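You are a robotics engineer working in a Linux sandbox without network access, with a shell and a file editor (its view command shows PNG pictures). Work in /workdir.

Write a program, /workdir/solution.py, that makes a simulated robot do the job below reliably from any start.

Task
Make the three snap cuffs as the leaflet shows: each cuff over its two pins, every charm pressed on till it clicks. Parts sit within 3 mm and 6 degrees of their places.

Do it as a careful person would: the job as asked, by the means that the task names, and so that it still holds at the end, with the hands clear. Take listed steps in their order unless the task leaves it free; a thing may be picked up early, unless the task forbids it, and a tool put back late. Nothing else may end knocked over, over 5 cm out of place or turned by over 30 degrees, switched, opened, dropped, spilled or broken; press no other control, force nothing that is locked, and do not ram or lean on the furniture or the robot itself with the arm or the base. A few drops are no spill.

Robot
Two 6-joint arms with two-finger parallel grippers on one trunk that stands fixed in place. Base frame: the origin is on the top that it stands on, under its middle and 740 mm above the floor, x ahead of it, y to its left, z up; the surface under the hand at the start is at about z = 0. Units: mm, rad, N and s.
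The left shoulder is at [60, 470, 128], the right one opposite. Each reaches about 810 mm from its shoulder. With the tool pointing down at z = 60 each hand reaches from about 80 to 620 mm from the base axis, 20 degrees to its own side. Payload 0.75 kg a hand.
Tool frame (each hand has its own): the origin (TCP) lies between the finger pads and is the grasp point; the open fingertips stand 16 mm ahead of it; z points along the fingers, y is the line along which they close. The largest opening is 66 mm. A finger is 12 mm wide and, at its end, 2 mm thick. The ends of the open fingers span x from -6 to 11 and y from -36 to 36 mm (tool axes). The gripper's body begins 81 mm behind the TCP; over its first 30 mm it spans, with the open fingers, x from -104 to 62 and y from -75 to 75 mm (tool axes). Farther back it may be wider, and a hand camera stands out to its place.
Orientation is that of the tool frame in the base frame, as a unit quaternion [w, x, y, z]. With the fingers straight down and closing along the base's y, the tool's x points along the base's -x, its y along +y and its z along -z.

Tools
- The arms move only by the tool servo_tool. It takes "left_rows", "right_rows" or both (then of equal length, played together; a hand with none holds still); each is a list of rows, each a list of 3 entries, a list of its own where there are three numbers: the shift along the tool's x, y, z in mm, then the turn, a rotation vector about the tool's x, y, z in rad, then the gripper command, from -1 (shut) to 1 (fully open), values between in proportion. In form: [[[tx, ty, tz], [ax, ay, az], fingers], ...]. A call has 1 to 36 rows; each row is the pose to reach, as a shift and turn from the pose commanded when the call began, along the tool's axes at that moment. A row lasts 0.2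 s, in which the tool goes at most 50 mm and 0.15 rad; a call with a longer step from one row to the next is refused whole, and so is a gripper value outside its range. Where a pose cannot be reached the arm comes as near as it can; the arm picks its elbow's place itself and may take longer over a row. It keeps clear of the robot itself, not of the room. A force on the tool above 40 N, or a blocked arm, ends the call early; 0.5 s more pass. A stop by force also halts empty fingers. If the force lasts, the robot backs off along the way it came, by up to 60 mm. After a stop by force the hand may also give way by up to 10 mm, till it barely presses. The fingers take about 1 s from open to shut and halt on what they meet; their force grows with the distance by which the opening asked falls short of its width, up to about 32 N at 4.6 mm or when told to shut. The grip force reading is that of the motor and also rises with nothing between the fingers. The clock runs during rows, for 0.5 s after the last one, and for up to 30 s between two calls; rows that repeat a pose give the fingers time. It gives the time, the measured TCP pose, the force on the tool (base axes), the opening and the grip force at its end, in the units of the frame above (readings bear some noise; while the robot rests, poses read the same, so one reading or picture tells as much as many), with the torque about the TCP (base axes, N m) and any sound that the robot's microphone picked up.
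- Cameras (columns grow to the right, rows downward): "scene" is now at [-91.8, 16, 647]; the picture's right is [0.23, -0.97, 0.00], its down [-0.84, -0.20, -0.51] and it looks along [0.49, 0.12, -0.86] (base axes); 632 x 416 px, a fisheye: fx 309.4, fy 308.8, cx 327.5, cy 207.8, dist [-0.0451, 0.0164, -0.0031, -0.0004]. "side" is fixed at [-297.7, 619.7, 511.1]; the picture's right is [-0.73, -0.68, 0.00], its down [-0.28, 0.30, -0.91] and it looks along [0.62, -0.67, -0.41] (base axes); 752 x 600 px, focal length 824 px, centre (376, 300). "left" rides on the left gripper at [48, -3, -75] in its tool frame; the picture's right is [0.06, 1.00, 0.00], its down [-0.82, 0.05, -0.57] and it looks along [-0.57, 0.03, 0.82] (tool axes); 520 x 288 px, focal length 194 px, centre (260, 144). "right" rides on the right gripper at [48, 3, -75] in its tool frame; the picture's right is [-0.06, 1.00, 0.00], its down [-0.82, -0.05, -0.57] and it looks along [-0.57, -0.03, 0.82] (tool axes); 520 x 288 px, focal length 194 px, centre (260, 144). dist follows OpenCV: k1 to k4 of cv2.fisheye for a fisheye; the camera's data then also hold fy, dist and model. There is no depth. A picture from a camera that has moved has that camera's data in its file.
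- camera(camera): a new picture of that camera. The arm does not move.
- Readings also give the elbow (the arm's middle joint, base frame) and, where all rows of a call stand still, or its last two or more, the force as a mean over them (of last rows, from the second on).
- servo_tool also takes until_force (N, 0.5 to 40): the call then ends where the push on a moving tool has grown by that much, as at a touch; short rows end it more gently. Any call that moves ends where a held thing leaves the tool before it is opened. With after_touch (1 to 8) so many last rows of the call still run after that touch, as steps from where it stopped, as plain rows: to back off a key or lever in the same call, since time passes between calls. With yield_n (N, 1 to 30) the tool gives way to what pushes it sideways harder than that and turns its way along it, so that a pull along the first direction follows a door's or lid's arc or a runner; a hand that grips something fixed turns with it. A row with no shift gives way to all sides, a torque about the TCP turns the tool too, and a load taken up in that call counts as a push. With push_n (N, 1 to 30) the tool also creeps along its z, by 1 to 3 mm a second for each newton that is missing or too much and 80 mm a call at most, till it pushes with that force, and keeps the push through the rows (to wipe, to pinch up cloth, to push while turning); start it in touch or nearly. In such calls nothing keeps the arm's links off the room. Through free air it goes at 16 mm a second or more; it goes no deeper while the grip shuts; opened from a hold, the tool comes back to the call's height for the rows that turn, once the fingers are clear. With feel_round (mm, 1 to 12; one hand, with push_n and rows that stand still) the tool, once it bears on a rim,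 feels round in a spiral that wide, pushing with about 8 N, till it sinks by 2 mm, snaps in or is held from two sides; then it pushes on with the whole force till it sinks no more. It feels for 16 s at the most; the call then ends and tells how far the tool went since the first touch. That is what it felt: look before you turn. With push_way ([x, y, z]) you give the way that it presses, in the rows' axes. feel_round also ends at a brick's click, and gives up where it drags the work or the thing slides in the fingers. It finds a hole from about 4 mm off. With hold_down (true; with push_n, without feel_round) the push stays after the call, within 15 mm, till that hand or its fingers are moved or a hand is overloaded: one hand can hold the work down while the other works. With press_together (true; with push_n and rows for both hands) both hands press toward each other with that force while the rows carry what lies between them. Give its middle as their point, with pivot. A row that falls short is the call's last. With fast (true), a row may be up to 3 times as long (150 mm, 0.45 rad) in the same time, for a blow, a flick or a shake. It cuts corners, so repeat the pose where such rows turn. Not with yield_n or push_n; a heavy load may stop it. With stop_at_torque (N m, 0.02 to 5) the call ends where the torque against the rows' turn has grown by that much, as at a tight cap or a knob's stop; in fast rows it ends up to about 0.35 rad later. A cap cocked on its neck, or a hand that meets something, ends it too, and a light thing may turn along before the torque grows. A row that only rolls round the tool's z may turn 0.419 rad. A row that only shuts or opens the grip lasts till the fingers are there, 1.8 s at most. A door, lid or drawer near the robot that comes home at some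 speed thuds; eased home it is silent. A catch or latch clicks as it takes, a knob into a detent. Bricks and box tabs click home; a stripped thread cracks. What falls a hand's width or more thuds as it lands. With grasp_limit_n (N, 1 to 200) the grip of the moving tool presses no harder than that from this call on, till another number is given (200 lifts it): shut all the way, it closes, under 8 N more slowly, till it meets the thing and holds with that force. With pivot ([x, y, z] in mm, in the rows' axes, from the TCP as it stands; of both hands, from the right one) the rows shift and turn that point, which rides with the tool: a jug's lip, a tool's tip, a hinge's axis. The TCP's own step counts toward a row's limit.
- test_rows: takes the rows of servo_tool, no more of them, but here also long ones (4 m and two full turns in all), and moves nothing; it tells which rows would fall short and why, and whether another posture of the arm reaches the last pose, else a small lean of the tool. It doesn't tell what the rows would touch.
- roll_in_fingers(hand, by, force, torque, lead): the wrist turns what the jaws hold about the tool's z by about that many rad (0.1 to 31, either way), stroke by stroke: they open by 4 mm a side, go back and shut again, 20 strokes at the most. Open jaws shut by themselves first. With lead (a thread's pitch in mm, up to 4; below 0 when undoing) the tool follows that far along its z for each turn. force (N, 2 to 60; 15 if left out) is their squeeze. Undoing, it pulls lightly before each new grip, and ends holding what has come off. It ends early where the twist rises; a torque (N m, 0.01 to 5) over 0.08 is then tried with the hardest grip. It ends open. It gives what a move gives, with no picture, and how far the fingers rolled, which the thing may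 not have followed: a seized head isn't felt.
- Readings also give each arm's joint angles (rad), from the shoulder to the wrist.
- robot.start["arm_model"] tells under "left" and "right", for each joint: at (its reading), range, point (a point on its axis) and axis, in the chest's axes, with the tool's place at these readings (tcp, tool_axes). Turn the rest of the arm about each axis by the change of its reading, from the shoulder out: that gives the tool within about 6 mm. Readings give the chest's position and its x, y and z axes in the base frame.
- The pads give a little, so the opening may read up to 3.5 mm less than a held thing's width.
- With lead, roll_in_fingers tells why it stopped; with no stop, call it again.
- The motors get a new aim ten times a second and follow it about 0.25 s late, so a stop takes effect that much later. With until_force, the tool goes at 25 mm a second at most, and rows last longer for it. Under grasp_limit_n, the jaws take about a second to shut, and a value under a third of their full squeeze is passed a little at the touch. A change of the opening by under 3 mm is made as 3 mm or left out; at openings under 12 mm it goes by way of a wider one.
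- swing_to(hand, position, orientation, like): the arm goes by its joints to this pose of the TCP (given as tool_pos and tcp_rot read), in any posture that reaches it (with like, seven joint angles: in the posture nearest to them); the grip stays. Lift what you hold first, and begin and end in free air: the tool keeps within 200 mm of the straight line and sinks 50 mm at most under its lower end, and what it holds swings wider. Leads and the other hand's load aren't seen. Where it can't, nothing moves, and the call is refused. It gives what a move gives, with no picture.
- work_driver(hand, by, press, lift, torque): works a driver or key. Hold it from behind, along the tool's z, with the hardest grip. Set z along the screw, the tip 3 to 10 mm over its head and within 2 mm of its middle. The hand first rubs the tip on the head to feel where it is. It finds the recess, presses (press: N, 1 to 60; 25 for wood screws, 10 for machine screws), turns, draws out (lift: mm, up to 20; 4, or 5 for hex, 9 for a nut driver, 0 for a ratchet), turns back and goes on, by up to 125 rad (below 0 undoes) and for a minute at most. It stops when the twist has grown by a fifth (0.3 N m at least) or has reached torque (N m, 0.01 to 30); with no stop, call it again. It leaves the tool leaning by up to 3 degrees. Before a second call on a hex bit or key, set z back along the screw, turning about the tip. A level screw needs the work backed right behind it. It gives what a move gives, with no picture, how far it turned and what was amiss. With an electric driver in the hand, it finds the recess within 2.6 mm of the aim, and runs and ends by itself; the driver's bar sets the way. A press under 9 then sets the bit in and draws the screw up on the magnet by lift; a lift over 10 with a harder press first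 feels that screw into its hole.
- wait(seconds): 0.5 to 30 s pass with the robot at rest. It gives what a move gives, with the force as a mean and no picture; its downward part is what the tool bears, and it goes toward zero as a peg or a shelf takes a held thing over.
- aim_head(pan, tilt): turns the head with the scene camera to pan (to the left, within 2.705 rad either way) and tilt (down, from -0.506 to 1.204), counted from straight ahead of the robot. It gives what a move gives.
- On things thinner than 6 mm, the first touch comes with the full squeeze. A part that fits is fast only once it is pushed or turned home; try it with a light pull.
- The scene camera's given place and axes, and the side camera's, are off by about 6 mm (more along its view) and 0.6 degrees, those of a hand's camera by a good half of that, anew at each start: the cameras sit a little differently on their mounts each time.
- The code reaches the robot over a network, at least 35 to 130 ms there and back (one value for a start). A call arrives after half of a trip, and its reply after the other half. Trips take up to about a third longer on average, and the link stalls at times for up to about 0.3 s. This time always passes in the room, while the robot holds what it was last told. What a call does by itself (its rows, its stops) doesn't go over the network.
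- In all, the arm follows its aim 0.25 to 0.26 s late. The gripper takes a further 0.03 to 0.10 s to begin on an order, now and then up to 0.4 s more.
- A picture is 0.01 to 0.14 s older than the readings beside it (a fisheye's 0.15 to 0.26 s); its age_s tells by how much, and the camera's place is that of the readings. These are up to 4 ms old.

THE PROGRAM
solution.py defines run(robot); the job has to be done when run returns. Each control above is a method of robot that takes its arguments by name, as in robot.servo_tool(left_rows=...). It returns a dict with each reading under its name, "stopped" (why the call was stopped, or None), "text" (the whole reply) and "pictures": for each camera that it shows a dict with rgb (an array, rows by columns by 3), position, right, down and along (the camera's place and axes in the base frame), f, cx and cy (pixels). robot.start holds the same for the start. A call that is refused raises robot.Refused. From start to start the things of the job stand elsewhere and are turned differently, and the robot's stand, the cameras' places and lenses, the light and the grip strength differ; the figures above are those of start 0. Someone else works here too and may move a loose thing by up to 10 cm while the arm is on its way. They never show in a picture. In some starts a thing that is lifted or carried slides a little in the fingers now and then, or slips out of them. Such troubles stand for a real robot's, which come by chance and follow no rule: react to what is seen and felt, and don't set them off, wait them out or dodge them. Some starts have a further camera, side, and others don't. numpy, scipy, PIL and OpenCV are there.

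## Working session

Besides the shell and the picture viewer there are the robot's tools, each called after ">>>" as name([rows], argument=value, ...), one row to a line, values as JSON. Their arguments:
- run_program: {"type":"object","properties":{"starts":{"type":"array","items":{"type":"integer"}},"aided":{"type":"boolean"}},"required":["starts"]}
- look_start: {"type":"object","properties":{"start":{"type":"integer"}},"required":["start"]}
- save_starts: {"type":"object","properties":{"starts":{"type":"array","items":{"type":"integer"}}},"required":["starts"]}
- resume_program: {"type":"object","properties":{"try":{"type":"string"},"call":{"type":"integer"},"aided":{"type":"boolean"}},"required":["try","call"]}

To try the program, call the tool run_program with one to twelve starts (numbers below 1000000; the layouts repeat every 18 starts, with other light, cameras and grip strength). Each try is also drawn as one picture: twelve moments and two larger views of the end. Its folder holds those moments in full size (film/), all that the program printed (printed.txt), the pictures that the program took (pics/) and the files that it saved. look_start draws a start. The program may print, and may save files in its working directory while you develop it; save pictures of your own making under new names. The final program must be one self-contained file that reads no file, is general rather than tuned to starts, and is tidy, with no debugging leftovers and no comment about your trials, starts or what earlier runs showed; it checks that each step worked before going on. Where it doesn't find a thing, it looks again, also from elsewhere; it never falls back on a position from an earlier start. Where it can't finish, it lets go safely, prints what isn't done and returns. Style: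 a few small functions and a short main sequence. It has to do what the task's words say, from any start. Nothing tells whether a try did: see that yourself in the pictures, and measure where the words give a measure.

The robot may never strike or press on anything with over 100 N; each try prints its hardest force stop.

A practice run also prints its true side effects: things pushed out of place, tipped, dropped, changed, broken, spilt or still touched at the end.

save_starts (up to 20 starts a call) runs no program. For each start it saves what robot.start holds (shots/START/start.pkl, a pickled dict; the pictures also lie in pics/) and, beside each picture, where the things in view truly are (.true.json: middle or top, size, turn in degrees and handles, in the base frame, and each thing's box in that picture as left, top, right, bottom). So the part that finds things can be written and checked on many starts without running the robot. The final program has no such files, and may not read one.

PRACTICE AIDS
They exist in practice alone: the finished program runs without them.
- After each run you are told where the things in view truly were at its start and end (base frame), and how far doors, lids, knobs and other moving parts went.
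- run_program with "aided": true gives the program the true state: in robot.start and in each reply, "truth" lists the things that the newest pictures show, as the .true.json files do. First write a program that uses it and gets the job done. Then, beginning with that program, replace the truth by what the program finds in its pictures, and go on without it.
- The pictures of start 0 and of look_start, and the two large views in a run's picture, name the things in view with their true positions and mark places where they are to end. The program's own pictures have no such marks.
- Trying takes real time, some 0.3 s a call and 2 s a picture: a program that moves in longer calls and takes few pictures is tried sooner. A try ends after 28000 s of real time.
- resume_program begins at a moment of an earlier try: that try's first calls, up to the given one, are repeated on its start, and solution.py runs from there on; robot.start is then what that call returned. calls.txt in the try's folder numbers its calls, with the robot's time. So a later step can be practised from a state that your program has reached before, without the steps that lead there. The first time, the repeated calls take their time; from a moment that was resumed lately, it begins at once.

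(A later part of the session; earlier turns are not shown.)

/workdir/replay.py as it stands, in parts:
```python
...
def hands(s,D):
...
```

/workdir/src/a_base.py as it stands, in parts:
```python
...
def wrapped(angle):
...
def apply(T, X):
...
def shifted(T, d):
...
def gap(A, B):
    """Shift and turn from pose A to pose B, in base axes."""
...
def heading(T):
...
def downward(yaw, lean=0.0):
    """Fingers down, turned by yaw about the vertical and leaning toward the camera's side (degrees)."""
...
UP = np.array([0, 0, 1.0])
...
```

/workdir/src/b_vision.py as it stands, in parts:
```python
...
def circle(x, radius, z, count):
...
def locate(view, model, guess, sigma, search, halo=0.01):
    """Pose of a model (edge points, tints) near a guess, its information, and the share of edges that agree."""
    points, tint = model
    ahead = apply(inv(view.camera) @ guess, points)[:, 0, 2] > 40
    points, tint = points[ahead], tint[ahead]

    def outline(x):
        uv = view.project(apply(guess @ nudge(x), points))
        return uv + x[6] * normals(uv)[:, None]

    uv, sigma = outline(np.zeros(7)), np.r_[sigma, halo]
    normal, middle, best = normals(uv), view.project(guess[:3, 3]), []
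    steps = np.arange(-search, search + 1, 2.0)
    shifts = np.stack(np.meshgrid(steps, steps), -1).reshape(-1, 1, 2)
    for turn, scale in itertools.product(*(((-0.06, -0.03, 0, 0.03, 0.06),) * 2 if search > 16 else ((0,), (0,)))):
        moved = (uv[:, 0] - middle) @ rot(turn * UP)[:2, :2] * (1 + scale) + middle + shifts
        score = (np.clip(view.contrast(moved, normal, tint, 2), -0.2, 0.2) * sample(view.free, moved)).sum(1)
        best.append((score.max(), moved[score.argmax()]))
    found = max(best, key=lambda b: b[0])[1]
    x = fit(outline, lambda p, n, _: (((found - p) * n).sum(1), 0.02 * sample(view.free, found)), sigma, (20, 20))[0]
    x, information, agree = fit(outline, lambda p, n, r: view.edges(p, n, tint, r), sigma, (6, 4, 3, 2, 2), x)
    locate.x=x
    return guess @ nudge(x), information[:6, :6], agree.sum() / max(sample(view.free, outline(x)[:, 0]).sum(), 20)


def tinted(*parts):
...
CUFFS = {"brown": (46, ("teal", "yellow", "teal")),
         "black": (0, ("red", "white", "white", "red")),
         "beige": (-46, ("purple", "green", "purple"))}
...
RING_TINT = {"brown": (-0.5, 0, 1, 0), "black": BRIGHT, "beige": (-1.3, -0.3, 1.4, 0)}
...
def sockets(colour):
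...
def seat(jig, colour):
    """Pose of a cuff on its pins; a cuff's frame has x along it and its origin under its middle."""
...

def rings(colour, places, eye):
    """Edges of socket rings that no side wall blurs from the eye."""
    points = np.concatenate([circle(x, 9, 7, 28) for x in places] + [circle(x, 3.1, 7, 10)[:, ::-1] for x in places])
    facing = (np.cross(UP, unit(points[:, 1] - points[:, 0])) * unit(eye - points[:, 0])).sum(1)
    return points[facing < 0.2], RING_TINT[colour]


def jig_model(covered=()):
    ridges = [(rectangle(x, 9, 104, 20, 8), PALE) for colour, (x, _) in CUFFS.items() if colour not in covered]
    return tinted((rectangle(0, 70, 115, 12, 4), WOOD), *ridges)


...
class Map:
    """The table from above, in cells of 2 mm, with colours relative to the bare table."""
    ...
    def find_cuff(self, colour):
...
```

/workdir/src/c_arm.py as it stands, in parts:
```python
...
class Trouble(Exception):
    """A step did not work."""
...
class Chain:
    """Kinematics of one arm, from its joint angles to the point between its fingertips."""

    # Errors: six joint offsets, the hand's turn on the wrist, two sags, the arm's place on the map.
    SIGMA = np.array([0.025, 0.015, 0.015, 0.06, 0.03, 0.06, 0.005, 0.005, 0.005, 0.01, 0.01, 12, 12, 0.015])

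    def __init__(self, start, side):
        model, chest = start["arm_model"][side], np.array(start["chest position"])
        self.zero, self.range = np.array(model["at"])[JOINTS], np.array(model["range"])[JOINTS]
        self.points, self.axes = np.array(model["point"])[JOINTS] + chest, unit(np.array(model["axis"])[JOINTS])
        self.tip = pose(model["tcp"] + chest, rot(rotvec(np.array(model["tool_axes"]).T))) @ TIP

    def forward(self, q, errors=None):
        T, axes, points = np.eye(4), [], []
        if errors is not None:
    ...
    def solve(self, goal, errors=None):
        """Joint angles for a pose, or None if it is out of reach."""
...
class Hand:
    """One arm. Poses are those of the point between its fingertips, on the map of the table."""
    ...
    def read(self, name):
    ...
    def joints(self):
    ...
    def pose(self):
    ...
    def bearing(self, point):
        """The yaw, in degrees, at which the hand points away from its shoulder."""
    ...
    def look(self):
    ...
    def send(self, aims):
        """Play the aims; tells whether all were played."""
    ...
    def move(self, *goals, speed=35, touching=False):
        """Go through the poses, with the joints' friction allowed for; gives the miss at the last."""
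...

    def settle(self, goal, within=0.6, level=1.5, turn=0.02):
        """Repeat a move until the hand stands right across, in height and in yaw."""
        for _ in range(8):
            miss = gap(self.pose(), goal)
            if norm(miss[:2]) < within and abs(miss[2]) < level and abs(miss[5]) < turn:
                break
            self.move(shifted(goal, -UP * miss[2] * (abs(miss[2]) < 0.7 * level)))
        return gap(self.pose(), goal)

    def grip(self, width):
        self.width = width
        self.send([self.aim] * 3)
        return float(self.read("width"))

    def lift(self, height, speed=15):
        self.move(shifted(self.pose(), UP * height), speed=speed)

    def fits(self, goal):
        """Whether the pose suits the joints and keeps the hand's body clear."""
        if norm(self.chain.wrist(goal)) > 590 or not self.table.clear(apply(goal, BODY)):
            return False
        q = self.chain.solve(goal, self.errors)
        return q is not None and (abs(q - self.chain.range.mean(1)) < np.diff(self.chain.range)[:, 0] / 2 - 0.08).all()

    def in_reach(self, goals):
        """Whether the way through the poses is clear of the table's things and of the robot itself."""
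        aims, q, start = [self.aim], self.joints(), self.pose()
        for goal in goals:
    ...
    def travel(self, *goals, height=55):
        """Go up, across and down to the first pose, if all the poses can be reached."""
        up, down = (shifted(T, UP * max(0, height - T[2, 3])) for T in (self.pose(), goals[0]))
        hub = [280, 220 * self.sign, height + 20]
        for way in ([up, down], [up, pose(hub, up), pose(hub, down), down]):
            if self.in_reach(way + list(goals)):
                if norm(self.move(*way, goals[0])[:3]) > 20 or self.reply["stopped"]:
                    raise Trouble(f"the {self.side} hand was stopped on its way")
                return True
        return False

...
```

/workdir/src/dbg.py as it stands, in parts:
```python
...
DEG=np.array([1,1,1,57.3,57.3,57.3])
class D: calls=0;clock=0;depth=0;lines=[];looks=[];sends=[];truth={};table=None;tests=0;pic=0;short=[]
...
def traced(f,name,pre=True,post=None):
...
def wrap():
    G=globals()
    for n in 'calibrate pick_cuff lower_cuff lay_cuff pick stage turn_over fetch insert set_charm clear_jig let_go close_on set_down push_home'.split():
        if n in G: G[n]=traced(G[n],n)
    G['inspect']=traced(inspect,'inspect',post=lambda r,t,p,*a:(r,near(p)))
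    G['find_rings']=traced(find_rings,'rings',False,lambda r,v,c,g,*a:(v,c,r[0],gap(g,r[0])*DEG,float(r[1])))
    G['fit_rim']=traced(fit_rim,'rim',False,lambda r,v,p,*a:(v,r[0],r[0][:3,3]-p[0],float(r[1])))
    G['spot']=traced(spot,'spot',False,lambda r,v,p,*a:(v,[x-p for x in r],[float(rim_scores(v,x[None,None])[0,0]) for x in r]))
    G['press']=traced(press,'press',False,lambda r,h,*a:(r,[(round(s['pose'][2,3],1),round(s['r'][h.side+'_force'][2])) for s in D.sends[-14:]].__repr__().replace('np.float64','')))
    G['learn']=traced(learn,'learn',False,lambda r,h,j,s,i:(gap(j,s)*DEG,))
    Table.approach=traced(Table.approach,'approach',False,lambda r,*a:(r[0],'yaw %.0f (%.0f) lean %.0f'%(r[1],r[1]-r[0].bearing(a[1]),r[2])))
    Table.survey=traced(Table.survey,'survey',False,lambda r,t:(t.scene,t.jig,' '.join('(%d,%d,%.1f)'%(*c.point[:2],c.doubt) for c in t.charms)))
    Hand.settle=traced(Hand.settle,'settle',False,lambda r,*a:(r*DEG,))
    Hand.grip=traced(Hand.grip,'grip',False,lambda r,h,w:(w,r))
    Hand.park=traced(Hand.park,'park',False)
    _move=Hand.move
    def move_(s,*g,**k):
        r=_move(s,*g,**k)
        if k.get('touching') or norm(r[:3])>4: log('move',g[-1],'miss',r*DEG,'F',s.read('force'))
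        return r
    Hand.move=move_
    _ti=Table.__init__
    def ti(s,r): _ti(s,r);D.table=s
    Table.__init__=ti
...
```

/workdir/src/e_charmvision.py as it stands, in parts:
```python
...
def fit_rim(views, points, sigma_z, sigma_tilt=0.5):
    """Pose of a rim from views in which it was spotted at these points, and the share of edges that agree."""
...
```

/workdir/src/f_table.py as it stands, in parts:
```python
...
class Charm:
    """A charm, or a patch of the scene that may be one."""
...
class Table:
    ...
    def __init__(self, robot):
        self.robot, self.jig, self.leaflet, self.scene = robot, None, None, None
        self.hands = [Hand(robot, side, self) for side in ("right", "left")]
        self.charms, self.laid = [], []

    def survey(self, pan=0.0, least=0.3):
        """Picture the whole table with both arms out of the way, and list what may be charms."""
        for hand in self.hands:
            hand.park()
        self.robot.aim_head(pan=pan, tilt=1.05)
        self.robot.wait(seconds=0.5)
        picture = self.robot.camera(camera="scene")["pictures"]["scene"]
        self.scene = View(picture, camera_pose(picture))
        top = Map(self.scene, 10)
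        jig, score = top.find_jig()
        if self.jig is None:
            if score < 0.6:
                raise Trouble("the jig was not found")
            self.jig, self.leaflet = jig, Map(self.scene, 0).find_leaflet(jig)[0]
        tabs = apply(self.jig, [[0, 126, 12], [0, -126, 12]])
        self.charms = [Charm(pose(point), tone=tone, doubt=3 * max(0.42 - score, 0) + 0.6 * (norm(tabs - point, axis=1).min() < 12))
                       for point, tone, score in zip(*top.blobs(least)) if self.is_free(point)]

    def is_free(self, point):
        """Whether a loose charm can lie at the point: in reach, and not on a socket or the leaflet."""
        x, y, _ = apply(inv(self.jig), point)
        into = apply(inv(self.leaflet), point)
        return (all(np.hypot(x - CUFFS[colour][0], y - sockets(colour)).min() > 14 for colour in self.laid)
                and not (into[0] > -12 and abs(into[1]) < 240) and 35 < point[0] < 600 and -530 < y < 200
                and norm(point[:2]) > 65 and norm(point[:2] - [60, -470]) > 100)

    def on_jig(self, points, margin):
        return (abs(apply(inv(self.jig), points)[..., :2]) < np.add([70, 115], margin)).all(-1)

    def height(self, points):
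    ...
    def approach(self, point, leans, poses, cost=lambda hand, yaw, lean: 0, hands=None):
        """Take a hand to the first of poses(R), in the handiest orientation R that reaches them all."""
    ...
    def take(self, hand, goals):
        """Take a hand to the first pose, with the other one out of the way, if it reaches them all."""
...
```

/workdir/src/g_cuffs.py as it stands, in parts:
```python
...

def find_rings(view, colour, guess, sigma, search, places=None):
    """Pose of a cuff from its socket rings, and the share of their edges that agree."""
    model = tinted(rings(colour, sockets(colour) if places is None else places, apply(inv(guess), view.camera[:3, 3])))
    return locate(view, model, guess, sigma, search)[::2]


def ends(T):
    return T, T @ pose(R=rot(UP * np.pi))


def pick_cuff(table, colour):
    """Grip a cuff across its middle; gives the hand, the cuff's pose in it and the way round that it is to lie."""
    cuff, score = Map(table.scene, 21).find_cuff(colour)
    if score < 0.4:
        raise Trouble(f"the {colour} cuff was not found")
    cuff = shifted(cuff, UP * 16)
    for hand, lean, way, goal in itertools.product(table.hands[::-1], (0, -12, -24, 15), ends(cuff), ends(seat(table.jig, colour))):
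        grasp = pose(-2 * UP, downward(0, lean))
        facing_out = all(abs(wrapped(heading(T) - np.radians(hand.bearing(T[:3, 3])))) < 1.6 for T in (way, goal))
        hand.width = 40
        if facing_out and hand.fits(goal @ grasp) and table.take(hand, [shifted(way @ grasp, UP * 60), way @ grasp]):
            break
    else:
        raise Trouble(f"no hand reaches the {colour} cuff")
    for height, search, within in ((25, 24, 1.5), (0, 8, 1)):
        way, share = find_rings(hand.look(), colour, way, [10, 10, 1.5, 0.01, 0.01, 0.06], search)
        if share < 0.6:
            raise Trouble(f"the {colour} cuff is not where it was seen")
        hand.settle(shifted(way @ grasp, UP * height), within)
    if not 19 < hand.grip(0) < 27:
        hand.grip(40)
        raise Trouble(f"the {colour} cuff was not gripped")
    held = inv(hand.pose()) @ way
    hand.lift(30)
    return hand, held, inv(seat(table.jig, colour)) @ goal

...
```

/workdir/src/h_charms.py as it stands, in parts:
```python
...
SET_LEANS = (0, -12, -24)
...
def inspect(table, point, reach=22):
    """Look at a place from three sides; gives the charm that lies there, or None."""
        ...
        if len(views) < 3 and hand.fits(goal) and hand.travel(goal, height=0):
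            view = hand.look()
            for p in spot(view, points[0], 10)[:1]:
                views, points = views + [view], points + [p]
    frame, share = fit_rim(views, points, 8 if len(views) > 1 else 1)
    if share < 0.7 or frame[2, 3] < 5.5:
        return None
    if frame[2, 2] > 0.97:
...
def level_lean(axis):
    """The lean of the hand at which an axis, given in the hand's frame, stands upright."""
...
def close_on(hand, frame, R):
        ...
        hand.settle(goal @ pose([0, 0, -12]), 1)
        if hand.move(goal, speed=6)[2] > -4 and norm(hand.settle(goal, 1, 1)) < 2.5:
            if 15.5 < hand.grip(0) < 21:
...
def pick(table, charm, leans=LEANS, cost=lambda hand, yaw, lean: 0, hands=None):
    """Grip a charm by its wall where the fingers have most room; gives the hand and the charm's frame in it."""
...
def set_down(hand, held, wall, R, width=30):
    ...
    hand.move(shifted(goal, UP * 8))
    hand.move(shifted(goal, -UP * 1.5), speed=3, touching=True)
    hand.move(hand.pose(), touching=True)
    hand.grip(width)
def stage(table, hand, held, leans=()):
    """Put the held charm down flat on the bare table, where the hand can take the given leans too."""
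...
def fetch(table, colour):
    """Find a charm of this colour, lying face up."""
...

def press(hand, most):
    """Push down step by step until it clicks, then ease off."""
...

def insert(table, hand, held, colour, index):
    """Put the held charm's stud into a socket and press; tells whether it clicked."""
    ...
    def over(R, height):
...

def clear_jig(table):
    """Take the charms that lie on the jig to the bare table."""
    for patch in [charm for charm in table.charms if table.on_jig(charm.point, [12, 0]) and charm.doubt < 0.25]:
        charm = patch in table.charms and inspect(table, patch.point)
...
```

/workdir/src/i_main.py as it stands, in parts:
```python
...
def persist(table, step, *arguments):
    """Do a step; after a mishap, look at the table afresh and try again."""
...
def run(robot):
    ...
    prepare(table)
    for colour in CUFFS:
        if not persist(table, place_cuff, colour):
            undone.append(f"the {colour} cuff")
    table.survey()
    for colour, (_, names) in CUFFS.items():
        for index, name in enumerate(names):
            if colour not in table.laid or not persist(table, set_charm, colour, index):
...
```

View /workdir/v/a.png

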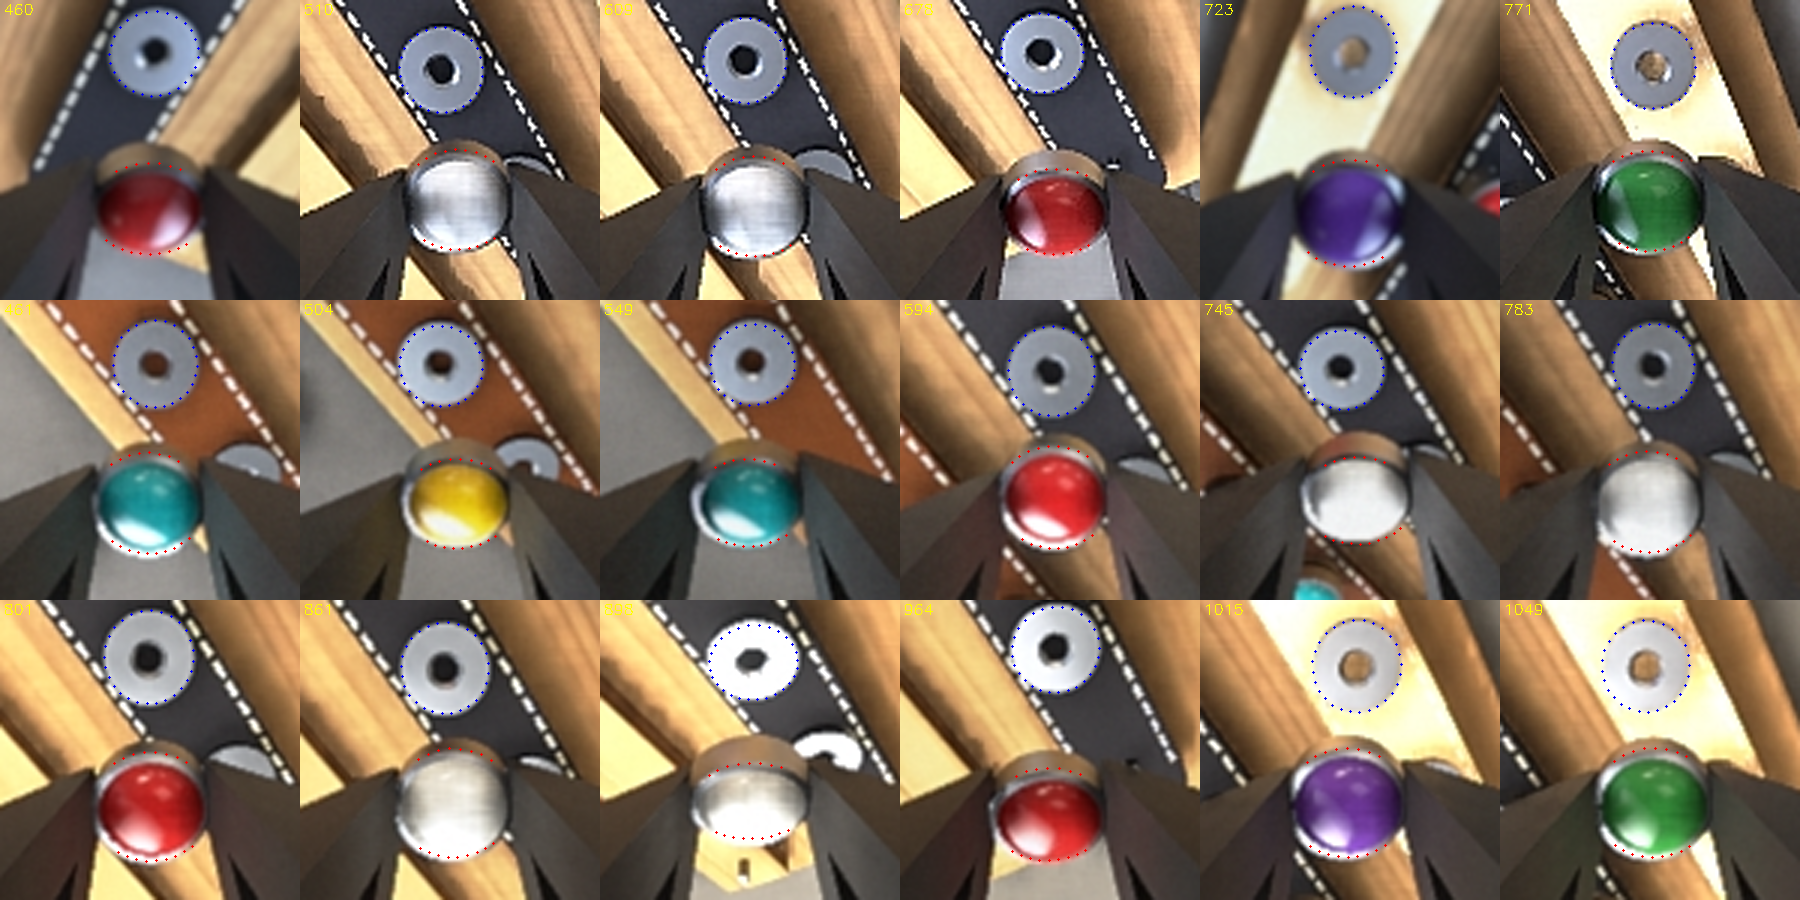

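```bash
cd /workdir; for s in 0 4 14; do echo == $s; grep -E "inspect ->|STOP|out of reach|!!|stage  |turn_over" runs/022_start$s/trace.txt | grep -v lay_cuff | sed -e 's/  */ /g' -e 's/inspect -> //' -e 's/ y-*0.0//' | cut -c1-130; grep -c " test " runs/022_start$s/trace.txt; done
```

```text
== 0
 61 101 Charm(purple T(278.3 22.4 21.3 t0) n3) TRUE purple [281.0, 15.0, 19.0] t0
 72 120 stage L T(0.5 -0.0 -6.1 y175.9 t0)
 88 143 Charm(teal T(321.2 11.6 21.9 t0) n3) TRUE teal [324.0, 4.0, 19.0] t0
 96 157 stage L T(0.1 -0.0 -3.0 y179.7 t0)
 150 246 Charm(upside down T(348.3 -35.9 28.3 t0) n3) TRUE white [299.0, -130.0, 13.0] t30
 167 274 stage R T(0.4 -0.0 -3.7 y176.5 t0)
 177 293 None TRUE white [299.0, -130.0, 13.0] t30
 180 295 None TRUE white [299.0, -130.0, 13.0] t30
 191 314 >> right hand out of reach, approached as far as the arm can: row 2 (row 2: the arm would meet the robot's body; short by
 192 315 >> right hand out of reach, approached as far as the arm can: row 1 (row 1: the arm would meet the robot's body; short by
 193 316 >> right hand out of reach, approached as far as the arm can: row 1 (row 1: the arm would meet the robot's body; short by
 194 316 >> right hand out of reach, approached as far as the arm can: row 1 (row 1: the arm would meet the robot's body; short by
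 195 317 >> right hand out of reach, approached as far as the arm can: row 1 (row 1: the arm would meet the robot's body; short by
 196 318 >> right hand out of reach, approached as far as the arm can: row 1 (row 1: the arm would meet the robot's body; short by
 197 319 >> right hand out of reach, approached as far as the arm can: row 1 (row 1: the arm would meet the robot's body; short by
 198 320 >> right hand out of reach, approached as far as the arm can: row 1 (row 1: the arm would meet the robot's body; short by
 199 321 >> STOP stopped in row 2 (right hand): the held thing left the tool; the commanded pose is now the measured one
 200 323 pick_cuff !! Trouble('the brown cuff was not gripped')
 214 334 pick_cuff !! Trouble('no hand reaches the brown cuff')
 226 342 pick_cuff !! Trouble('no hand reaches the brown cuff')
 287 446 None TRUE white [299.0, -130.0, 13.0] t30
 290 449 None TRUE red [183.0, 37.0, 7.0] t0
 293 451 None TRUE white [299.0, -130.0, 13.0] t30
 296 454 None TRUE red [183.0, 37.0, 7.0] t0
 299 456 None TRUE red [183.0, 37.0, 7.0] t0
 302 459 None TRUE red [183.0, 37.0, 7.0] t0
 305 462 None TRUE red [183.0, 37.0, 7.0] t0
 310 472 None TRUE red [183.0, 37.0, 7.0] t0
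 313 475 None TRUE white [299.0, -130.0, 13.0] t30
 318 485 None TRUE white [299.0, -130.0, 13.0] t30
 321 488 None TRUE white [299.0, -130.0, 13.0] t30
 324 491 None TRUE red [183.0, 37.0, 7.0] t0
 329 502 None TRUE red [183.0, 37.0, 7.0] t0
 332 504 None TRUE white [299.0, -130.0, 13.0] t30
 365 559 None TRUE purple [187.0, 109.0, 7.0] t0
 368 562 None TRUE red [183.0, 37.0, 7.0] t0
 371 566 None TRUE white [299.0, -130.0, 13.0] t30
 374 568 None TRUE red [183.0, 37.0, 7.0] t0
 377 571 None TRUE red [183.0, 37.0, 7.0] t0
 380 574 None TRUE red [183.0, 37.0, 7.0] t0
 383 577 None TRUE red [183.0, 37.0, 7.0] t0
 388 587 None TRUE white [299.0, -130.0, 13.0] t30
 391 590 None TRUE white [299.0, -130.0, 13.0] t30
 394 593 None TRUE red [183.0, 37.0, 7.0] t0
 399 603 None TRUE red [183.0, 37.0, 7.0] t0
 402 606 None TRUE white [299.0, -130.0, 13.0] t30
 448 673 Charm(red T(180.4 45.4 9.5 t0) n3) TRUE red [183.0, 37.0, 7.0] t0
 497 741 Charm(white T(153.0 -105.8 9.5 t0) n3) TRUE white [157.0, -115.0, 7.0] t0
 530 787 None TRUE white [305.0, -27.0, 31.0] t0
 533 790 None TRUE red [305.0, -61.0, 31.0] t0
 536 793 None TRUE white [305.0, -27.0, 31.0] t0
 539 796 None TRUE white [305.0, -27.0, 31.0] t0
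 544 806 None TRUE white [305.0, -27.0, 31.0] t0
 547 809 None TRUE teal [196.0, 154.0, 7.0] t0
 561 826 Charm(white T(295.6 -122.8 16.0 y0.6 t35) n3) TRUE white [299.0, -130.0, 13.0] t30
 578 854 stage R T(2.3 0.3 -3.5 y-79.3 t23)
 596 876 Charm(white T(146.7 -210.2 9.5 t0) n3) TRUE white [151.0, -219.0, 7.0] t0
 631 925 Charm(red T(343.4 -269.2 18.9 t0) n3) TRUE red [348.0, -277.0, 15.0] t0
 646 949 stage R T(0.3 -0.0 -4.9 y-99.7 t0)
 664 970 Charm(red T(148.7 -208.9 9.5 t0) n3) TRUE red [153.0, -218.0, 7.0] t0
 712 1037 Charm(purple T(184.5 116.9 9.5 t0) n3) TRUE purple [187.0, 109.0, 7.0] t0
 753 1095 Charm(green T(453.3 -367.8 9.5 t0) n3) TRUE green [458.0, -375.0, 7.0] t0
 797 1160 Charm(purple T(315.5 -397.2 9.5 t0) n3) TRUE purple [321.0, -405.0, 7.0] t0
22
== 4
 55 95 None TRUE red [195.0, 14.0, 7.0] t0
 58 98 None TRUE teal [407.0, -18.0, 7.0] t0
 90 152 None TRUE red [195.0, 14.0, 7.0] t0
 93 155 None TRUE teal [407.0, -18.0, 7.0] t0
 136 224 None TRUE red [195.0, 14.0, 7.0] t0
 139 228 None TRUE teal [407.0, -18.0, 7.0] t0
 142 231 None TRUE teal [407.0, -18.0, 7.0] t0
 145 234 None TRUE teal [407.0, -18.0, 7.0] t0
 184 299 None TRUE purple [211.0, -15.0, 7.0] t180
 187 301 None TRUE purple [211.0, -15.0, 7.0] t180
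 190 304 None TRUE purple [211.0, -15.0, 7.0] t180
 193 306 None TRUE purple [211.0, -15.0, 7.0] t180
 196 309 None TRUE purple [211.0, -15.0, 7.0] t180
 199 311 None TRUE purple [211.0, -15.0, 7.0] t180
 202 314 None TRUE purple [211.0, -15.0, 7.0] t180
 205 317 None TRUE purple [211.0, -15.0, 7.0] t180
 208 320 None TRUE teal [407.0, -18.0, 7.0] t0
 211 322 None TRUE teal [407.0, -18.0, 7.0] t0
 214 325 None TRUE teal [407.0, -18.0, 7.0] t0
 217 328 None TRUE teal [407.0, -18.0, 7.0] t0
 222 339 None TRUE teal [407.0, -18.0, 7.0] t0
 225 342 None TRUE teal [407.0, -18.0, 7.0] t0
 228 344 None TRUE teal [407.0, -18.0, 7.0] t0
 231 347 None TRUE teal [407.0, -18.0, 7.0] t0
 234 350 None TRUE teal [407.0, -18.0, 7.0] t0
 273 414 None TRUE purple [211.0, -15.0, 7.0] t180
 276 417 None TRUE purple [211.0, -15.0, 7.0] t180
 279 419 None TRUE purple [211.0, -15.0, 7.0] t180
 282 422 None TRUE purple [211.0, -15.0, 7.0] t180
 285 425 None TRUE purple [211.0, -15.0, 7.0] t180
 288 428 None TRUE purple [211.0, -15.0, 7.0] t180
 291 431 None TRUE teal [407.0, -18.0, 7.0] t0
 294 434 None TRUE teal [407.0, -18.0, 7.0] t0
 297 436 None TRUE teal [407.0, -18.0, 7.0] t0
 300 439 None TRUE teal [407.0, -18.0, 7.0] t0
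 305 450 None TRUE teal [407.0, -18.0, 7.0] t0
 308 453 None TRUE teal [407.0, -18.0, 7.0] t0
 311 456 None TRUE teal [407.0, -18.0, 7.0] t0
 314 458 None TRUE teal [407.0, -18.0, 7.0] t0
 317 461 None TRUE teal [407.0, -18.0, 7.0] t0
 358 528 None TRUE purple [211.0, -15.0, 7.0] t180
 361 531 None TRUE purple [211.0, -15.0, 7.0] t180
 364 534 None TRUE purple [211.0, -15.0, 7.0] t180
 367 537 None TRUE purple [211.0, -15.0, 7.0] t180
 370 539 None TRUE purple [211.0, -15.0, 7.0] t180
 373 542 None TRUE purple [211.0, -15.0, 7.0] t180
 376 544 None TRUE purple [211.0, -15.0, 7.0] t180
 379 547 None TRUE teal [407.0, -18.0, 7.0] t0
 382 550 None TRUE teal [407.0, -18.0, 7.0] t0
 385 553 None TRUE teal [407.0, -18.0, 7.0] t0
 390 564 None TRUE teal [407.0, -18.0, 7.0] t0
 393 567 None TRUE teal [407.0, -18.0, 7.0] t0
 396 569 None TRUE teal [407.0, -18.0, 7.0] t0
 399 572 None TRUE teal [407.0, -18.0, 7.0] t0
 402 575 None TRUE teal [407.0, -18.0, 7.0] t0
 450 648 Charm(teal T(331.0 -210.3 9.5 t0) n3) TRUE teal [328.0, -213.0, 7.0] t0
 490 698 Charm(yellow T(181.7 -99.7 9.5 t0) n3) TRUE yellow [179.0, -102.0, 7.0] t0
 536 760 Charm(teal T(410.3 -15.7 9.5 t0) n3) TRUE teal [407.0, -18.0, 7.0] t0
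 583 819 Charm(red T(198.5 15.7 9.5 t0) n3) TRUE red [195.0, 14.0, 7.0] t0
 668 873 Charm(white T(70.1 -263.6 9.5 t0) n2) TRUE white [68.0, -265.0, 7.0] t0
 770 932 Charm(white T(399.1 -198.3 9.5 t0) n3) TRUE white [395.0, -201.0, 7.0] t0
 811 988 Charm(red T(439.4 -372.2 9.5 t0) n2) TRUE red [436.0, -374.0, 7.0] t0
118
== 14
 54 92 None TRUE red [177.0, -125.0, 7.0] t0
 59 102 None TRUE red [177.0, -125.0, 7.0] t0
 129 219 None TRUE red [177.0, -125.0, 7.0] t0
 134 229 None TRUE red [177.0, -125.0, 7.0] t0
 145 246 Charm(upside down T(402.2 -56.1 9.5 t0) n3) TRUE teal [397.0, -129.0, 7.0] t0
 154 254 Charm(upside down T(403.0 11.9 9.5 t0) n2) TRUE teal [397.0, -129.0, 7.0] t0
 173 286 >> STOP stopped in row 4 (left hand): the force on the tool passed its limit at 40 N (the readings are from after the sto
 176 292 pick_cuff !! Trouble('the brown cuff was not gripped')
 184 305 None TRUE red [177.0, -125.0, 7.0] t0
 189 315 None TRUE red [177.0, -125.0, 7.0] t0
 200 331 Charm(upside down T(402.4 -56.0 9.5 t0) n3) TRUE teal [397.0, -129.0, 7.0] t0
 209 340 Charm(upside down T(403.1 11.5 9.5 t0) n2) TRUE teal [397.0, -129.0, 7.0] t0
 231 377 >> STOP stopped in row 5 (left hand): the force on the tool passed its limit at 46 N (the readings are from after the sto
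 234 382 pick_cuff !! Trouble('the brown cuff was not gripped')
 242 395 None TRUE red [177.0, -125.0, 7.0] t0
 247 405 None TRUE red [177.0, -125.0, 7.0] t0
 258 420 Charm(teal T(410.0 -137.4 9.5 t0) n3) TRUE teal [397.0, -129.0, 7.0] t0
 267 428 Charm(upside down T(399.9 -56.1 9.5 t0) n2) TRUE teal [397.0, -129.0, 7.0] t0
 276 437 Charm(upside down T(400.2 11.9 9.5 t0) n2) TRUE teal [397.0, -129.0, 7.0] t0
 281 448 None TRUE teal [397.0, -129.0, 7.0] t0
 304 486 >> STOP stopped in row 3 (left hand): the force on the tool passed its limit at 40 N (the readings are from after the sto
 307 492 pick_cuff !! Trouble('the brown cuff was not gripped')
 312 502 None TRUE red [177.0, -125.0, 7.0] t0
 317 512 None TRUE red [177.0, -125.0, 7.0] t0
 328 527 Charm(teal T(409.9 -137.4 9.5 t0) n3) TRUE teal [397.0, -129.0, 7.0] t0
 337 535 Charm(upside down T(400.4 -56.0 9.5 t0) n3) TRUE teal [397.0, -129.0, 7.0] t0
 346 544 Charm(upside down T(400.5 11.9 9.5 t0) n2) TRUE teal [397.0, -129.0, 7.0] t0
 351 554 None TRUE teal [397.0, -129.0, 7.0] t0
 410 656 None TRUE red [177.0, -125.0, 7.0] t0
 415 666 None TRUE red [177.0, -125.0, 7.0] t0
 426 681 Charm(teal T(409.9 -137.4 9.5 t0) n3) TRUE teal [397.0, -129.0, 7.0] t0
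 435 689 Charm(upside down T(400.3 -55.9 9.5 t0) n3) TRUE teal [397.0, -129.0, 7.0] t0
 444 698 Charm(upside down T(400.1 -56.0 9.5 t0) n3) TRUE teal [397.0, -129.0, 7.0] t0
 453 706 Charm(upside down T(400.4 11.7 9.5 t0) n2) TRUE teal [397.0, -129.0, 7.0] t0
 462 715 Charm(upside down T(400.5 11.9 9.5 t0) n2) TRUE teal [397.0, -129.0, 7.0] t0
 467 726 None TRUE teal [397.0, -129.0, 7.0] t0
 503 788 None TRUE red [177.0, -125.0, 7.0] t0
 506 791 None TRUE red [177.0, -125.0, 7.0] t0
 509 794 None TRUE red [177.0, -125.0, 7.0] t0
 512 797 None TRUE red [177.0, -125.0, 7.0] t0
 515 800 None TRUE red [177.0, -125.0, 7.0] t0
 518 803 None TRUE red [177.0, -125.0, 7.0] t0
 521 805 None TRUE teal [397.0, -129.0, 7.0] t0
 524 808 None TRUE teal [397.0, -129.0, 7.0] t0
 527 811 None TRUE teal [397.0, -129.0, 7.0] t0
 530 814 None TRUE teal [397.0, -129.0, 7.0] t0
 533 817 None TRUE teal [397.0, -129.0, 7.0] t0
 536 820 None TRUE teal [397.0, -129.0, 7.0] t0
 539 823 None TRUE teal [397.0, -129.0, 7.0] t0
 542 826 None TRUE teal [397.0, -129.0, 7.0] t0
 545 829 None TRUE teal [397.0, -129.0, 7.0] t0
 554 837 Charm(teal T(409.8 -137.3 9.5 t0) n3) TRUE teal [397.0, -129.0, 7.0] t0
 563 845 Charm(upside down T(400.3 -56.2 9.5 t0) n2) TRUE teal [397.0, -129.0, 7.0] t0
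 566 848 Charm(upside down T(400.0 -23.4 9.5 t0) n1) TRUE teal [397.0, -129.0, 7.0] t0
 575 857 Charm(upside down T(400.3 11.7 9.5 t0) n2) TRUE teal [397.0, -129.0, 7.0] t0
 584 865 Charm(upside down T(400.5 12.1 9.5 t0) n2) TRUE teal [397.0, -129.0, 7.0] t0
 589 876 None TRUE teal [397.0, -129.0, 7.0] t0
 650 977 None TRUE red [177.0, -125.0, 7.0] t0
 655 987 None TRUE red [177.0, -125.0, 7.0] t0
 658 990 None TRUE red [177.0, -125.0, 7.0] t0
 661 993 None TRUE red [177.0, -125.0, 7.0] t0
 664 996 None TRUE red [177.0, -125.0, 7.0] t0
 667 999 None TRUE teal [397.0, -129.0, 7.0] t0
 670 1002 None TRUE teal [397.0, -129.0, 7.0] t0
 673 1006 None TRUE teal [397.0, -129.0, 7.0] t0
 676 1009 None TRUE teal [397.0, -129.0, 7.0] t0
 679 1012 None TRUE teal [397.0, -129.0, 7.0] t0
 682 1014 None TRUE teal [397.0, -129.0, 7.0] t0
 685 1018 None TRUE teal [397.0, -129.0, 7.0] t0
 694 1026 Charm(teal T(409.7 -137.5 9.5 t0) n3) TRUE teal [397.0, -129.0, 7.0] t0
 703 1034 Charm(upside down T(400.5 -56.0 9.5 t0) n2) TRUE teal [397.0, -129.0, 7.0] t0
 706 1036 Charm(upside down T(399.8 -23.7 9.5 y-5.6 t46) n1) TRUE teal [397.0, -129.0, 7.0] t0
 715 1045 Charm(upside down T(400.3 12.1 9.5 t0) n2) TRUE teal [397.0, -129.0, 7.0] t0
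 724 1054 Charm(upside down T(400.4 11.9 9.5 t0) n2) TRUE teal [397.0, -129.0, 7.0] t0
 729 1064 None TRUE teal [397.0, -129.0, 7.0] t0
 784 1148 Charm(red T(190.5 -132.5 9.5 t0) n3) TRUE red [177.0, -125.0, 7.0] t0
 824 1205 Charm(white T(321.6 -232.8 20.5 t0) n3) TRUE white [308.0, -225.0, 18.0] t0
 833 1219 stage R T(-0.2 0.0 -5.3 y-137.7 t0)
 849 1240 Charm(white T(219.3 -187.8 9.5 t0) n3) TRUE white [206.0, -180.0, 7.0] t0
 882 1287 Charm(white T(482.2 -217.6 9.5 t0) n3) TRUE white [469.0, -209.0, 7.0] t0
 923 1343 Charm(red T(266.0 -244.4 17.5 t0) n3) TRUE red [253.0, -237.0, 15.0] t0
 935 1364 stage R T(-0.4 0.0 -5.6 y-177.2 t0)
 951 1386 Charm(red T(222.9 -188.3 9.5 t0) n3) TRUE red [210.0, -181.0, 7.0] t0
 996 1452 Charm(purple T(338.7 -396.9 9.5 t0) n3) TRUE purple [326.0, -389.0, 7.0] t0
1038 1516 Charm(green T(161.0 -312.3 9.5 t0) n3) TRUE green [148.0, -305.0, 7.0] t0
1066 1563 Charm(purple T(493.6 -262.2 9.5 t0) n2) TRUE purple [481.0, -254.0, 7.0] t0
2
```

```bash
cd /workdir; python - <<'E'
def sub(f,*pairs):
    s=open(f).read()
    for a,b in zip(pairs[::2],pairs[1::2]):
        assert a in s,(f,a)
        s=s.replace(a,b)
    open(f,'w').write(s)
open('ed.py','w').write('''def sub(f,*pairs):
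    s=open(f).read()
    for a,b in zip(pairs[::2],pairs[1::2]):
        assert a in s,(f,a)
        s=s.replace(a,b)
    open(f,'w').write(s)
def cut(f,a,b,new):
    s=open(f).read();i=s.index(a);j=s.index(b,i+1) if b else len(s)
    open(f,'w').write(s[:i]+new+s[j:])
''')
from ed import *
cut('src/b_vision.py','def rings(','def jig_model','')
sub('src/b_vision.py','    locate.x=x\n','')
cut('src/c_arm.py','    def settle(','    def grip(','''    def settle(self, goal, within=0.6, level=1.5, turn=0.02):
        """Repeat a move until the hand stands right across, in height and in yaw, or is blocked."""
        miss = gap(self.pose(), goal)
        for attempt in range(8):
            if (norm(miss[:2]) < within and abs(miss[2]) < level and abs(miss[5]) < turn) or (attempt > 1 and norm(miss[:3]) > 5):
                break
            self.move(shifted(goal, -UP * miss[2] * (abs(miss[2]) < 0.7 * level)))
            miss = gap(self.pose(), goal)
        return miss

    def descend(self, goal, speed=5):
        """Go gently down to a pose; tells whether nothing was in the way."""
        return self.move(goal, speed=speed, touching=True)[2] > -3.5

    def press(self, most, give):
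        """Push straight down, ever harder, until it clicks or the hand has sunk by give; then ease off."""
        q, height, self.clicked = self.chain.solve(self.aim), self.pose()[2, 3], False
        per_newton = -Chain.SOFTNESS * self.chain.forward(self.joints())[1][2]
        for force in np.arange(2.5, 1.5 * most, 2.5):
            if not self.send([self.chain.forward(q + force * per_newton)[0]] * 2):
                break
            if self.clicked or self.read("force")[2] > most or self.pose()[2, 3] < height - give:
                break
        self.move(self.pose(), speed=10, touching=True)
        return self.clicked

''')
sub('src/c_arm.py','''0.01, 0.01, 12, 12, 0.015])
''','''0.01, 0.01, 12, 12, 0.015])
    SOFTNESS = np.array([3.5, 3.5, 3.5, 12, 12, 12]) * 1e-6  # rad per N mm
''','''        up, down = (shifted(T, UP * max(0, height - T[2, 3])) for T in (self.pose(), goals[0]))
        hub = [280, 220 * self.sign, height + 20]
        for way in ([up, down], [up, pose(hub, up), pose(hub, down), down]):
''','''        up, down = ([shifted(T, UP * (height - T[2, 3]))] * int(T[2, 3] < height - 5) for T in (self.pose(), goals[0]))
        hub = [pose([280, 220 * self.sign, height + 20], T) for T in (self.pose(), goals[0])]
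        for way in (up + down, up + hub + down):
''')
cut('src/g_cuffs.py','def find_rings','def ends','''def find_rings(view, colour, guess, sigma, search, places=None):
    """Pose of a cuff from its socket rings, and the share of their edges that agree."""
    points = np.concatenate([circle(x, 9, 7, 28) for x in (sockets(colour) if places is None else places)])
    return locate(view, tinted((points, RING_TINT[colour])), guess, sigma, search, halo=1)[::2]


''')
cut('src/g_cuffs.py','def pick_cuff',None,'''def reach_cuff(table, colour):
    """Take a hand over a cuff; gives the hand, its grasp, and the cuff's poses here and on the pins."""
    if colour not in table.cuffs:
        raise Trouble(f"the {colour} cuff was not found")
    options = itertools.product(table.hands[::-1], (0, -12, -24, 15), ends(table.cuffs[colour]), ends(seat(table.jig, colour)))
    for hand, lean, cuff, goal in options:
        grasp, hand.width = pose(-2 * UP, downward(0, lean)), 40
        outward = all(abs(wrapped(heading(T) - np.radians(hand.bearing(T[:3, 3])))) < 1.7 for T in (cuff, goal))
        if outward and hand.fits(goal @ grasp) and table.take(hand, [shifted(cuff @ grasp, UP * 55), cuff @ grasp]):
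            return hand, grasp, cuff, goal
    raise Trouble(f"no hand reaches the {colour} cuff")


def pick_cuff(hand, colour, grasp, cuff):
    """Grip a cuff across its middle; gives its pose in the hand."""
    for height, search in ((25, 24), (12, 8)):
        cuff, share = find_rings(hand.look(), colour, cuff, [10, 10, 8, 0.01, 0.02, 0.06], search)
        if share < 0.65:
            raise Trouble(f"the {colour} cuff is not where it was seen")
        goal = shifted(cuff @ grasp, UP * max(0, 2.5 - cuff[2, 3]))
        hand.settle(shifted(goal, UP * height), 1.2)
    if hand.descend(goal) and 19 < hand.grip(0) < 27:
        held = inv(hand.pose()) @ cuff
        hand.lift(45 - cuff[2, 3])
        return held
    hand.grip(40)
    raise Trouble(f"the {colour} cuff was not gripped")


def lower_cuff(table, hand, colour, held, goal):
    """Line the held cuff up over its pins and lower it, feeling round for them if need be."""
    for x, y in ((0, 0), (0, 0), (1.3, 0), (-1.3, 0), (0, 1), (0, -1), (2.5, 0), (-2.5, 0), (1.3, 1), (-1.3, -1), (1.3, -1), (-1.3, 1)):
        hand.move(shifted(goal @ inv(held), UP * 16))
        if hand.read("width") < 15:
            raise Trouble(f"the {colour} cuff slipped out")
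        cuff, share = find_rings(hand.look(), colour, hand.pose() @ held, [4, 1, 2, 0.02, 0.05, 0.02], 10)
        held = inv(hand.pose()) @ cuff if share > 0.6 else held
        aim = goal @ pose([x, y, 0]) @ inv(held)
        hand.settle(shifted(aim, UP * 11), 0.4, turn=0.003)
        if hand.descend(shifted(aim, UP * 2), 2):
            hand.descend(shifted(aim, -UP), 2)
            break
    hand.move(hand.pose(), touching=True)


def lay_cuff(table, colour):
    hand, grasp, cuff, goal = reach_cuff(table, colour)
    held = pick_cuff(hand, colour, grasp, cuff)
    hand.move(shifted(goal @ inv(held), [-40, 40 * hand.sign, 25]), speed=25)
    lower_cuff(table, hand, colour, held, goal)
    hand.grip(36)
    hand.lift(35)
    cuff, share = find_rings(hand.look(), colour, goal, [4, 4, 4, 0.01, 0.05, 0.04], 6)
    pins = [[-88, 0, 0], [88, 0, 0]]
    if share < 0.65 or (abs(apply(cuff, pins) - apply(goal, pins)) > [3, 3, 4.5]).any():
        raise Trouble(f"the {colour} cuff is not over its pins")
    table.laid.append(colour)
    table.cuffs[colour] = seat(table.jig, colour)
''')
sub('src/f_table.py','self.charms, self.laid = [], []','self.cuffs, self.laid, self.charms, self.socket = {}, [], [], np.zeros(3)',
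'''        tabs = apply''','''        for colour in CUFFS:
            cuff, score = (seat(self.jig, colour), 1) if colour in self.laid else Map(self.scene, 21).find_cuff(colour)
            self.cuffs.pop(colour, None)
            if score > 0.4:
                self.cuffs[colour] = pose([*cuff[:2, 3], 20 if colour in self.laid else 16], cuff)
        tabs = apply''')
cut('src/f_table.py','    def is_free','    def on_jig','''    def is_free(self, point):
        """Whether a loose charm can lie at the point: in reach, not on the leaflet, and on no socket but the one in hand."""
        for colour, cuff in self.cuffs.items():
            x, y, _ = apply(inv(cuff), point)
            if np.hypot(x - sockets(colour), y).min() < (11 if colour in self.laid else 20) and norm((point - self.socket)[:2]) > 12:
                return False
        into = apply(inv(self.leaflet), point)
        return (not (into[0] > -12 and abs(into[1]) < 240) and 35 < point[0] < 600 and -530 < point[1] < 200
                and norm(point[:2]) > 65 and norm(point[:2] - [60, -470]) > 100)

''')
f='src/h_charms.py'
sub(f,"    if share < 0.7 or frame[2, 3] < 5.5:\n","    if share < 0.7 or frame[2, 3] < (31 if norm((frame[:3, 3] - table.socket)[:2]) < 4 else 5.5):\n",
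"if hand.move(goal, speed=6)[2] > -4 and norm(hand.settle(goal, 1, 1)) < 2.5:","if hand.descend(goal) and norm(hand.settle(goal, 1, 1)) < 2.5:",
"    hand.move(shifted(goal, -UP * 1.5), speed=3, touching=True)\n","    hand.descend(shifted(goal, -UP * 1.5), 3)\n")
cut(f,'def press(','def insert','')
cut(f,'    view = hand.look()\n    cuff, share = find_rings','def clear_jig','''    cuff, _ = find_rings(hand.look(), colour, cuff, [3, 3, 0.5, 0.003, 0.003, 0.01], 6, places)
    hand.settle(over(downward(yaw, lean), 6), 0.5)
    hand.descend(over(downward(yaw, lean), -1), 2)
    hand.press(22, 3)
    hand.grip(30)
    hand.lift(30)
    return hand.clicked


def push_home(table, charm):
    """Press a charm that lies in its socket with the fingertips; tells whether it clicked."""
    hand, yaw, lean = table.approach(charm.point, SET_LEANS, lambda R: [pose(charm.point, R) @ pose([-3, 0, z]) for z in (-26, 0)],
                                     lambda hand, yaw, lean: abs(lean) / 15)
    hand.grip(32)
    rim, _ = fit_rim([hand.look()], [charm.point], 0.3, 0.02)
    top = pose(rim[:3, 3] - 9 * UP, downward(yaw, lean)) @ pose([0, 0, -12.5])
    hand.grip(4)
    hand.settle(shifted(top, UP * 5), 0.5)
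    hand.descend(shifted(top, -UP), 2)
    hand.press(32, 5)
    hand.lift(30)
    hand.grip(32)
    return hand.clicked


def set_charm(table, colour, index):
    name, charm = CUFFS[colour][1][index], None
    socket = table.socket = apply(seat(table.jig, colour), [sockets(colour)[index], 0, 14.5])
    direct = [(hand, lean) for hand in table.hands for lean in SET_LEANS
              if hand.fits(pose(socket, downward(hand.bearing(socket), lean)) @ pose([-12, 0, -26]))]
    for _ in range(8):
        charm = charm if charm and charm.colour == name else fetch(table, name)
        if norm((charm.point - socket)[:2]) < 2 and charm.frame[2, 2] == 1:
            done, place = push_home(table, Charm(pose(socket))), socket
        else:
            steady = charm.frame[2, 2] == 1 and charm.point[2] < 10
            hand, held = pick(table, charm, cost=lambda hand, yaw, lean: 1.5 * (steady and (hand, lean) not in direct))
            if steady and any(hand is other and abs(level_lean(held[:3, 2]) - lean) < 4 for other, lean in direct):
                done, place = insert(table, hand, held, colour, index), socket
            else:
                done, place = False, stage(table, hand, held)[0].point
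        if done:
            table.charms = [other for other in table.charms if norm((other.point - socket)[:2]) > 12]
            return
        charm = inspect(table, place)
    raise Trouble(f"the {name} charm did not click")


''')
sub(f,"if table.on_jig(charm.point, [12, 0]) and charm.doubt < 0.25]:","if table.on_jig(charm.point, [12, 0]) and charm.doubt < (0.01 if table.laid else 0.25)]:")
sub('src/i_main.py','''    clear_jig(table)
    table.survey()
    lay_cuff(table, colour)''','''    clear_jig(table)
    lay_cuff(table, colour)''','''    for colour in CUFFS:
        if not persist(table, place_cuff, colour):
            undone.append(f"the {colour} cuff")
    table.survey()
''','''    for colour in CUFFS:
        if not persist(table, place_cuff, colour):
            undone.append(f"the {colour} cuff")
    table.survey()
''')
sub('src/dbg.py',"    G['press']=traced(press,","    Hand.press=traced(Hand.press,","[(round(s['pose'][2,3],1),round(s['r'][h.side+'_force'][2])) for s in D.sends[-14:]].__repr__().replace('np.float64','')","' '.join('%.1f:%.0f'%(s['pose'][2,3],s['r'][h.side+'_force'][2]) for s in D.sends[D.mark-1:]),'dxy',gap(D.sends[D.mark-1]['pose'],D.sends[-2]['pose'])*DEG",
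"    G['learn']=","    _p=Hand.press\n    def p_(s,*a): D.mark=len(D.sends);return _p(s,*a)\n    Hand.press=p_\n    G['learn']=","'calibrate pick_cuff","'calibrate reach_cuff pick_cuff")
E
./mk
```

```text
(no output)
```

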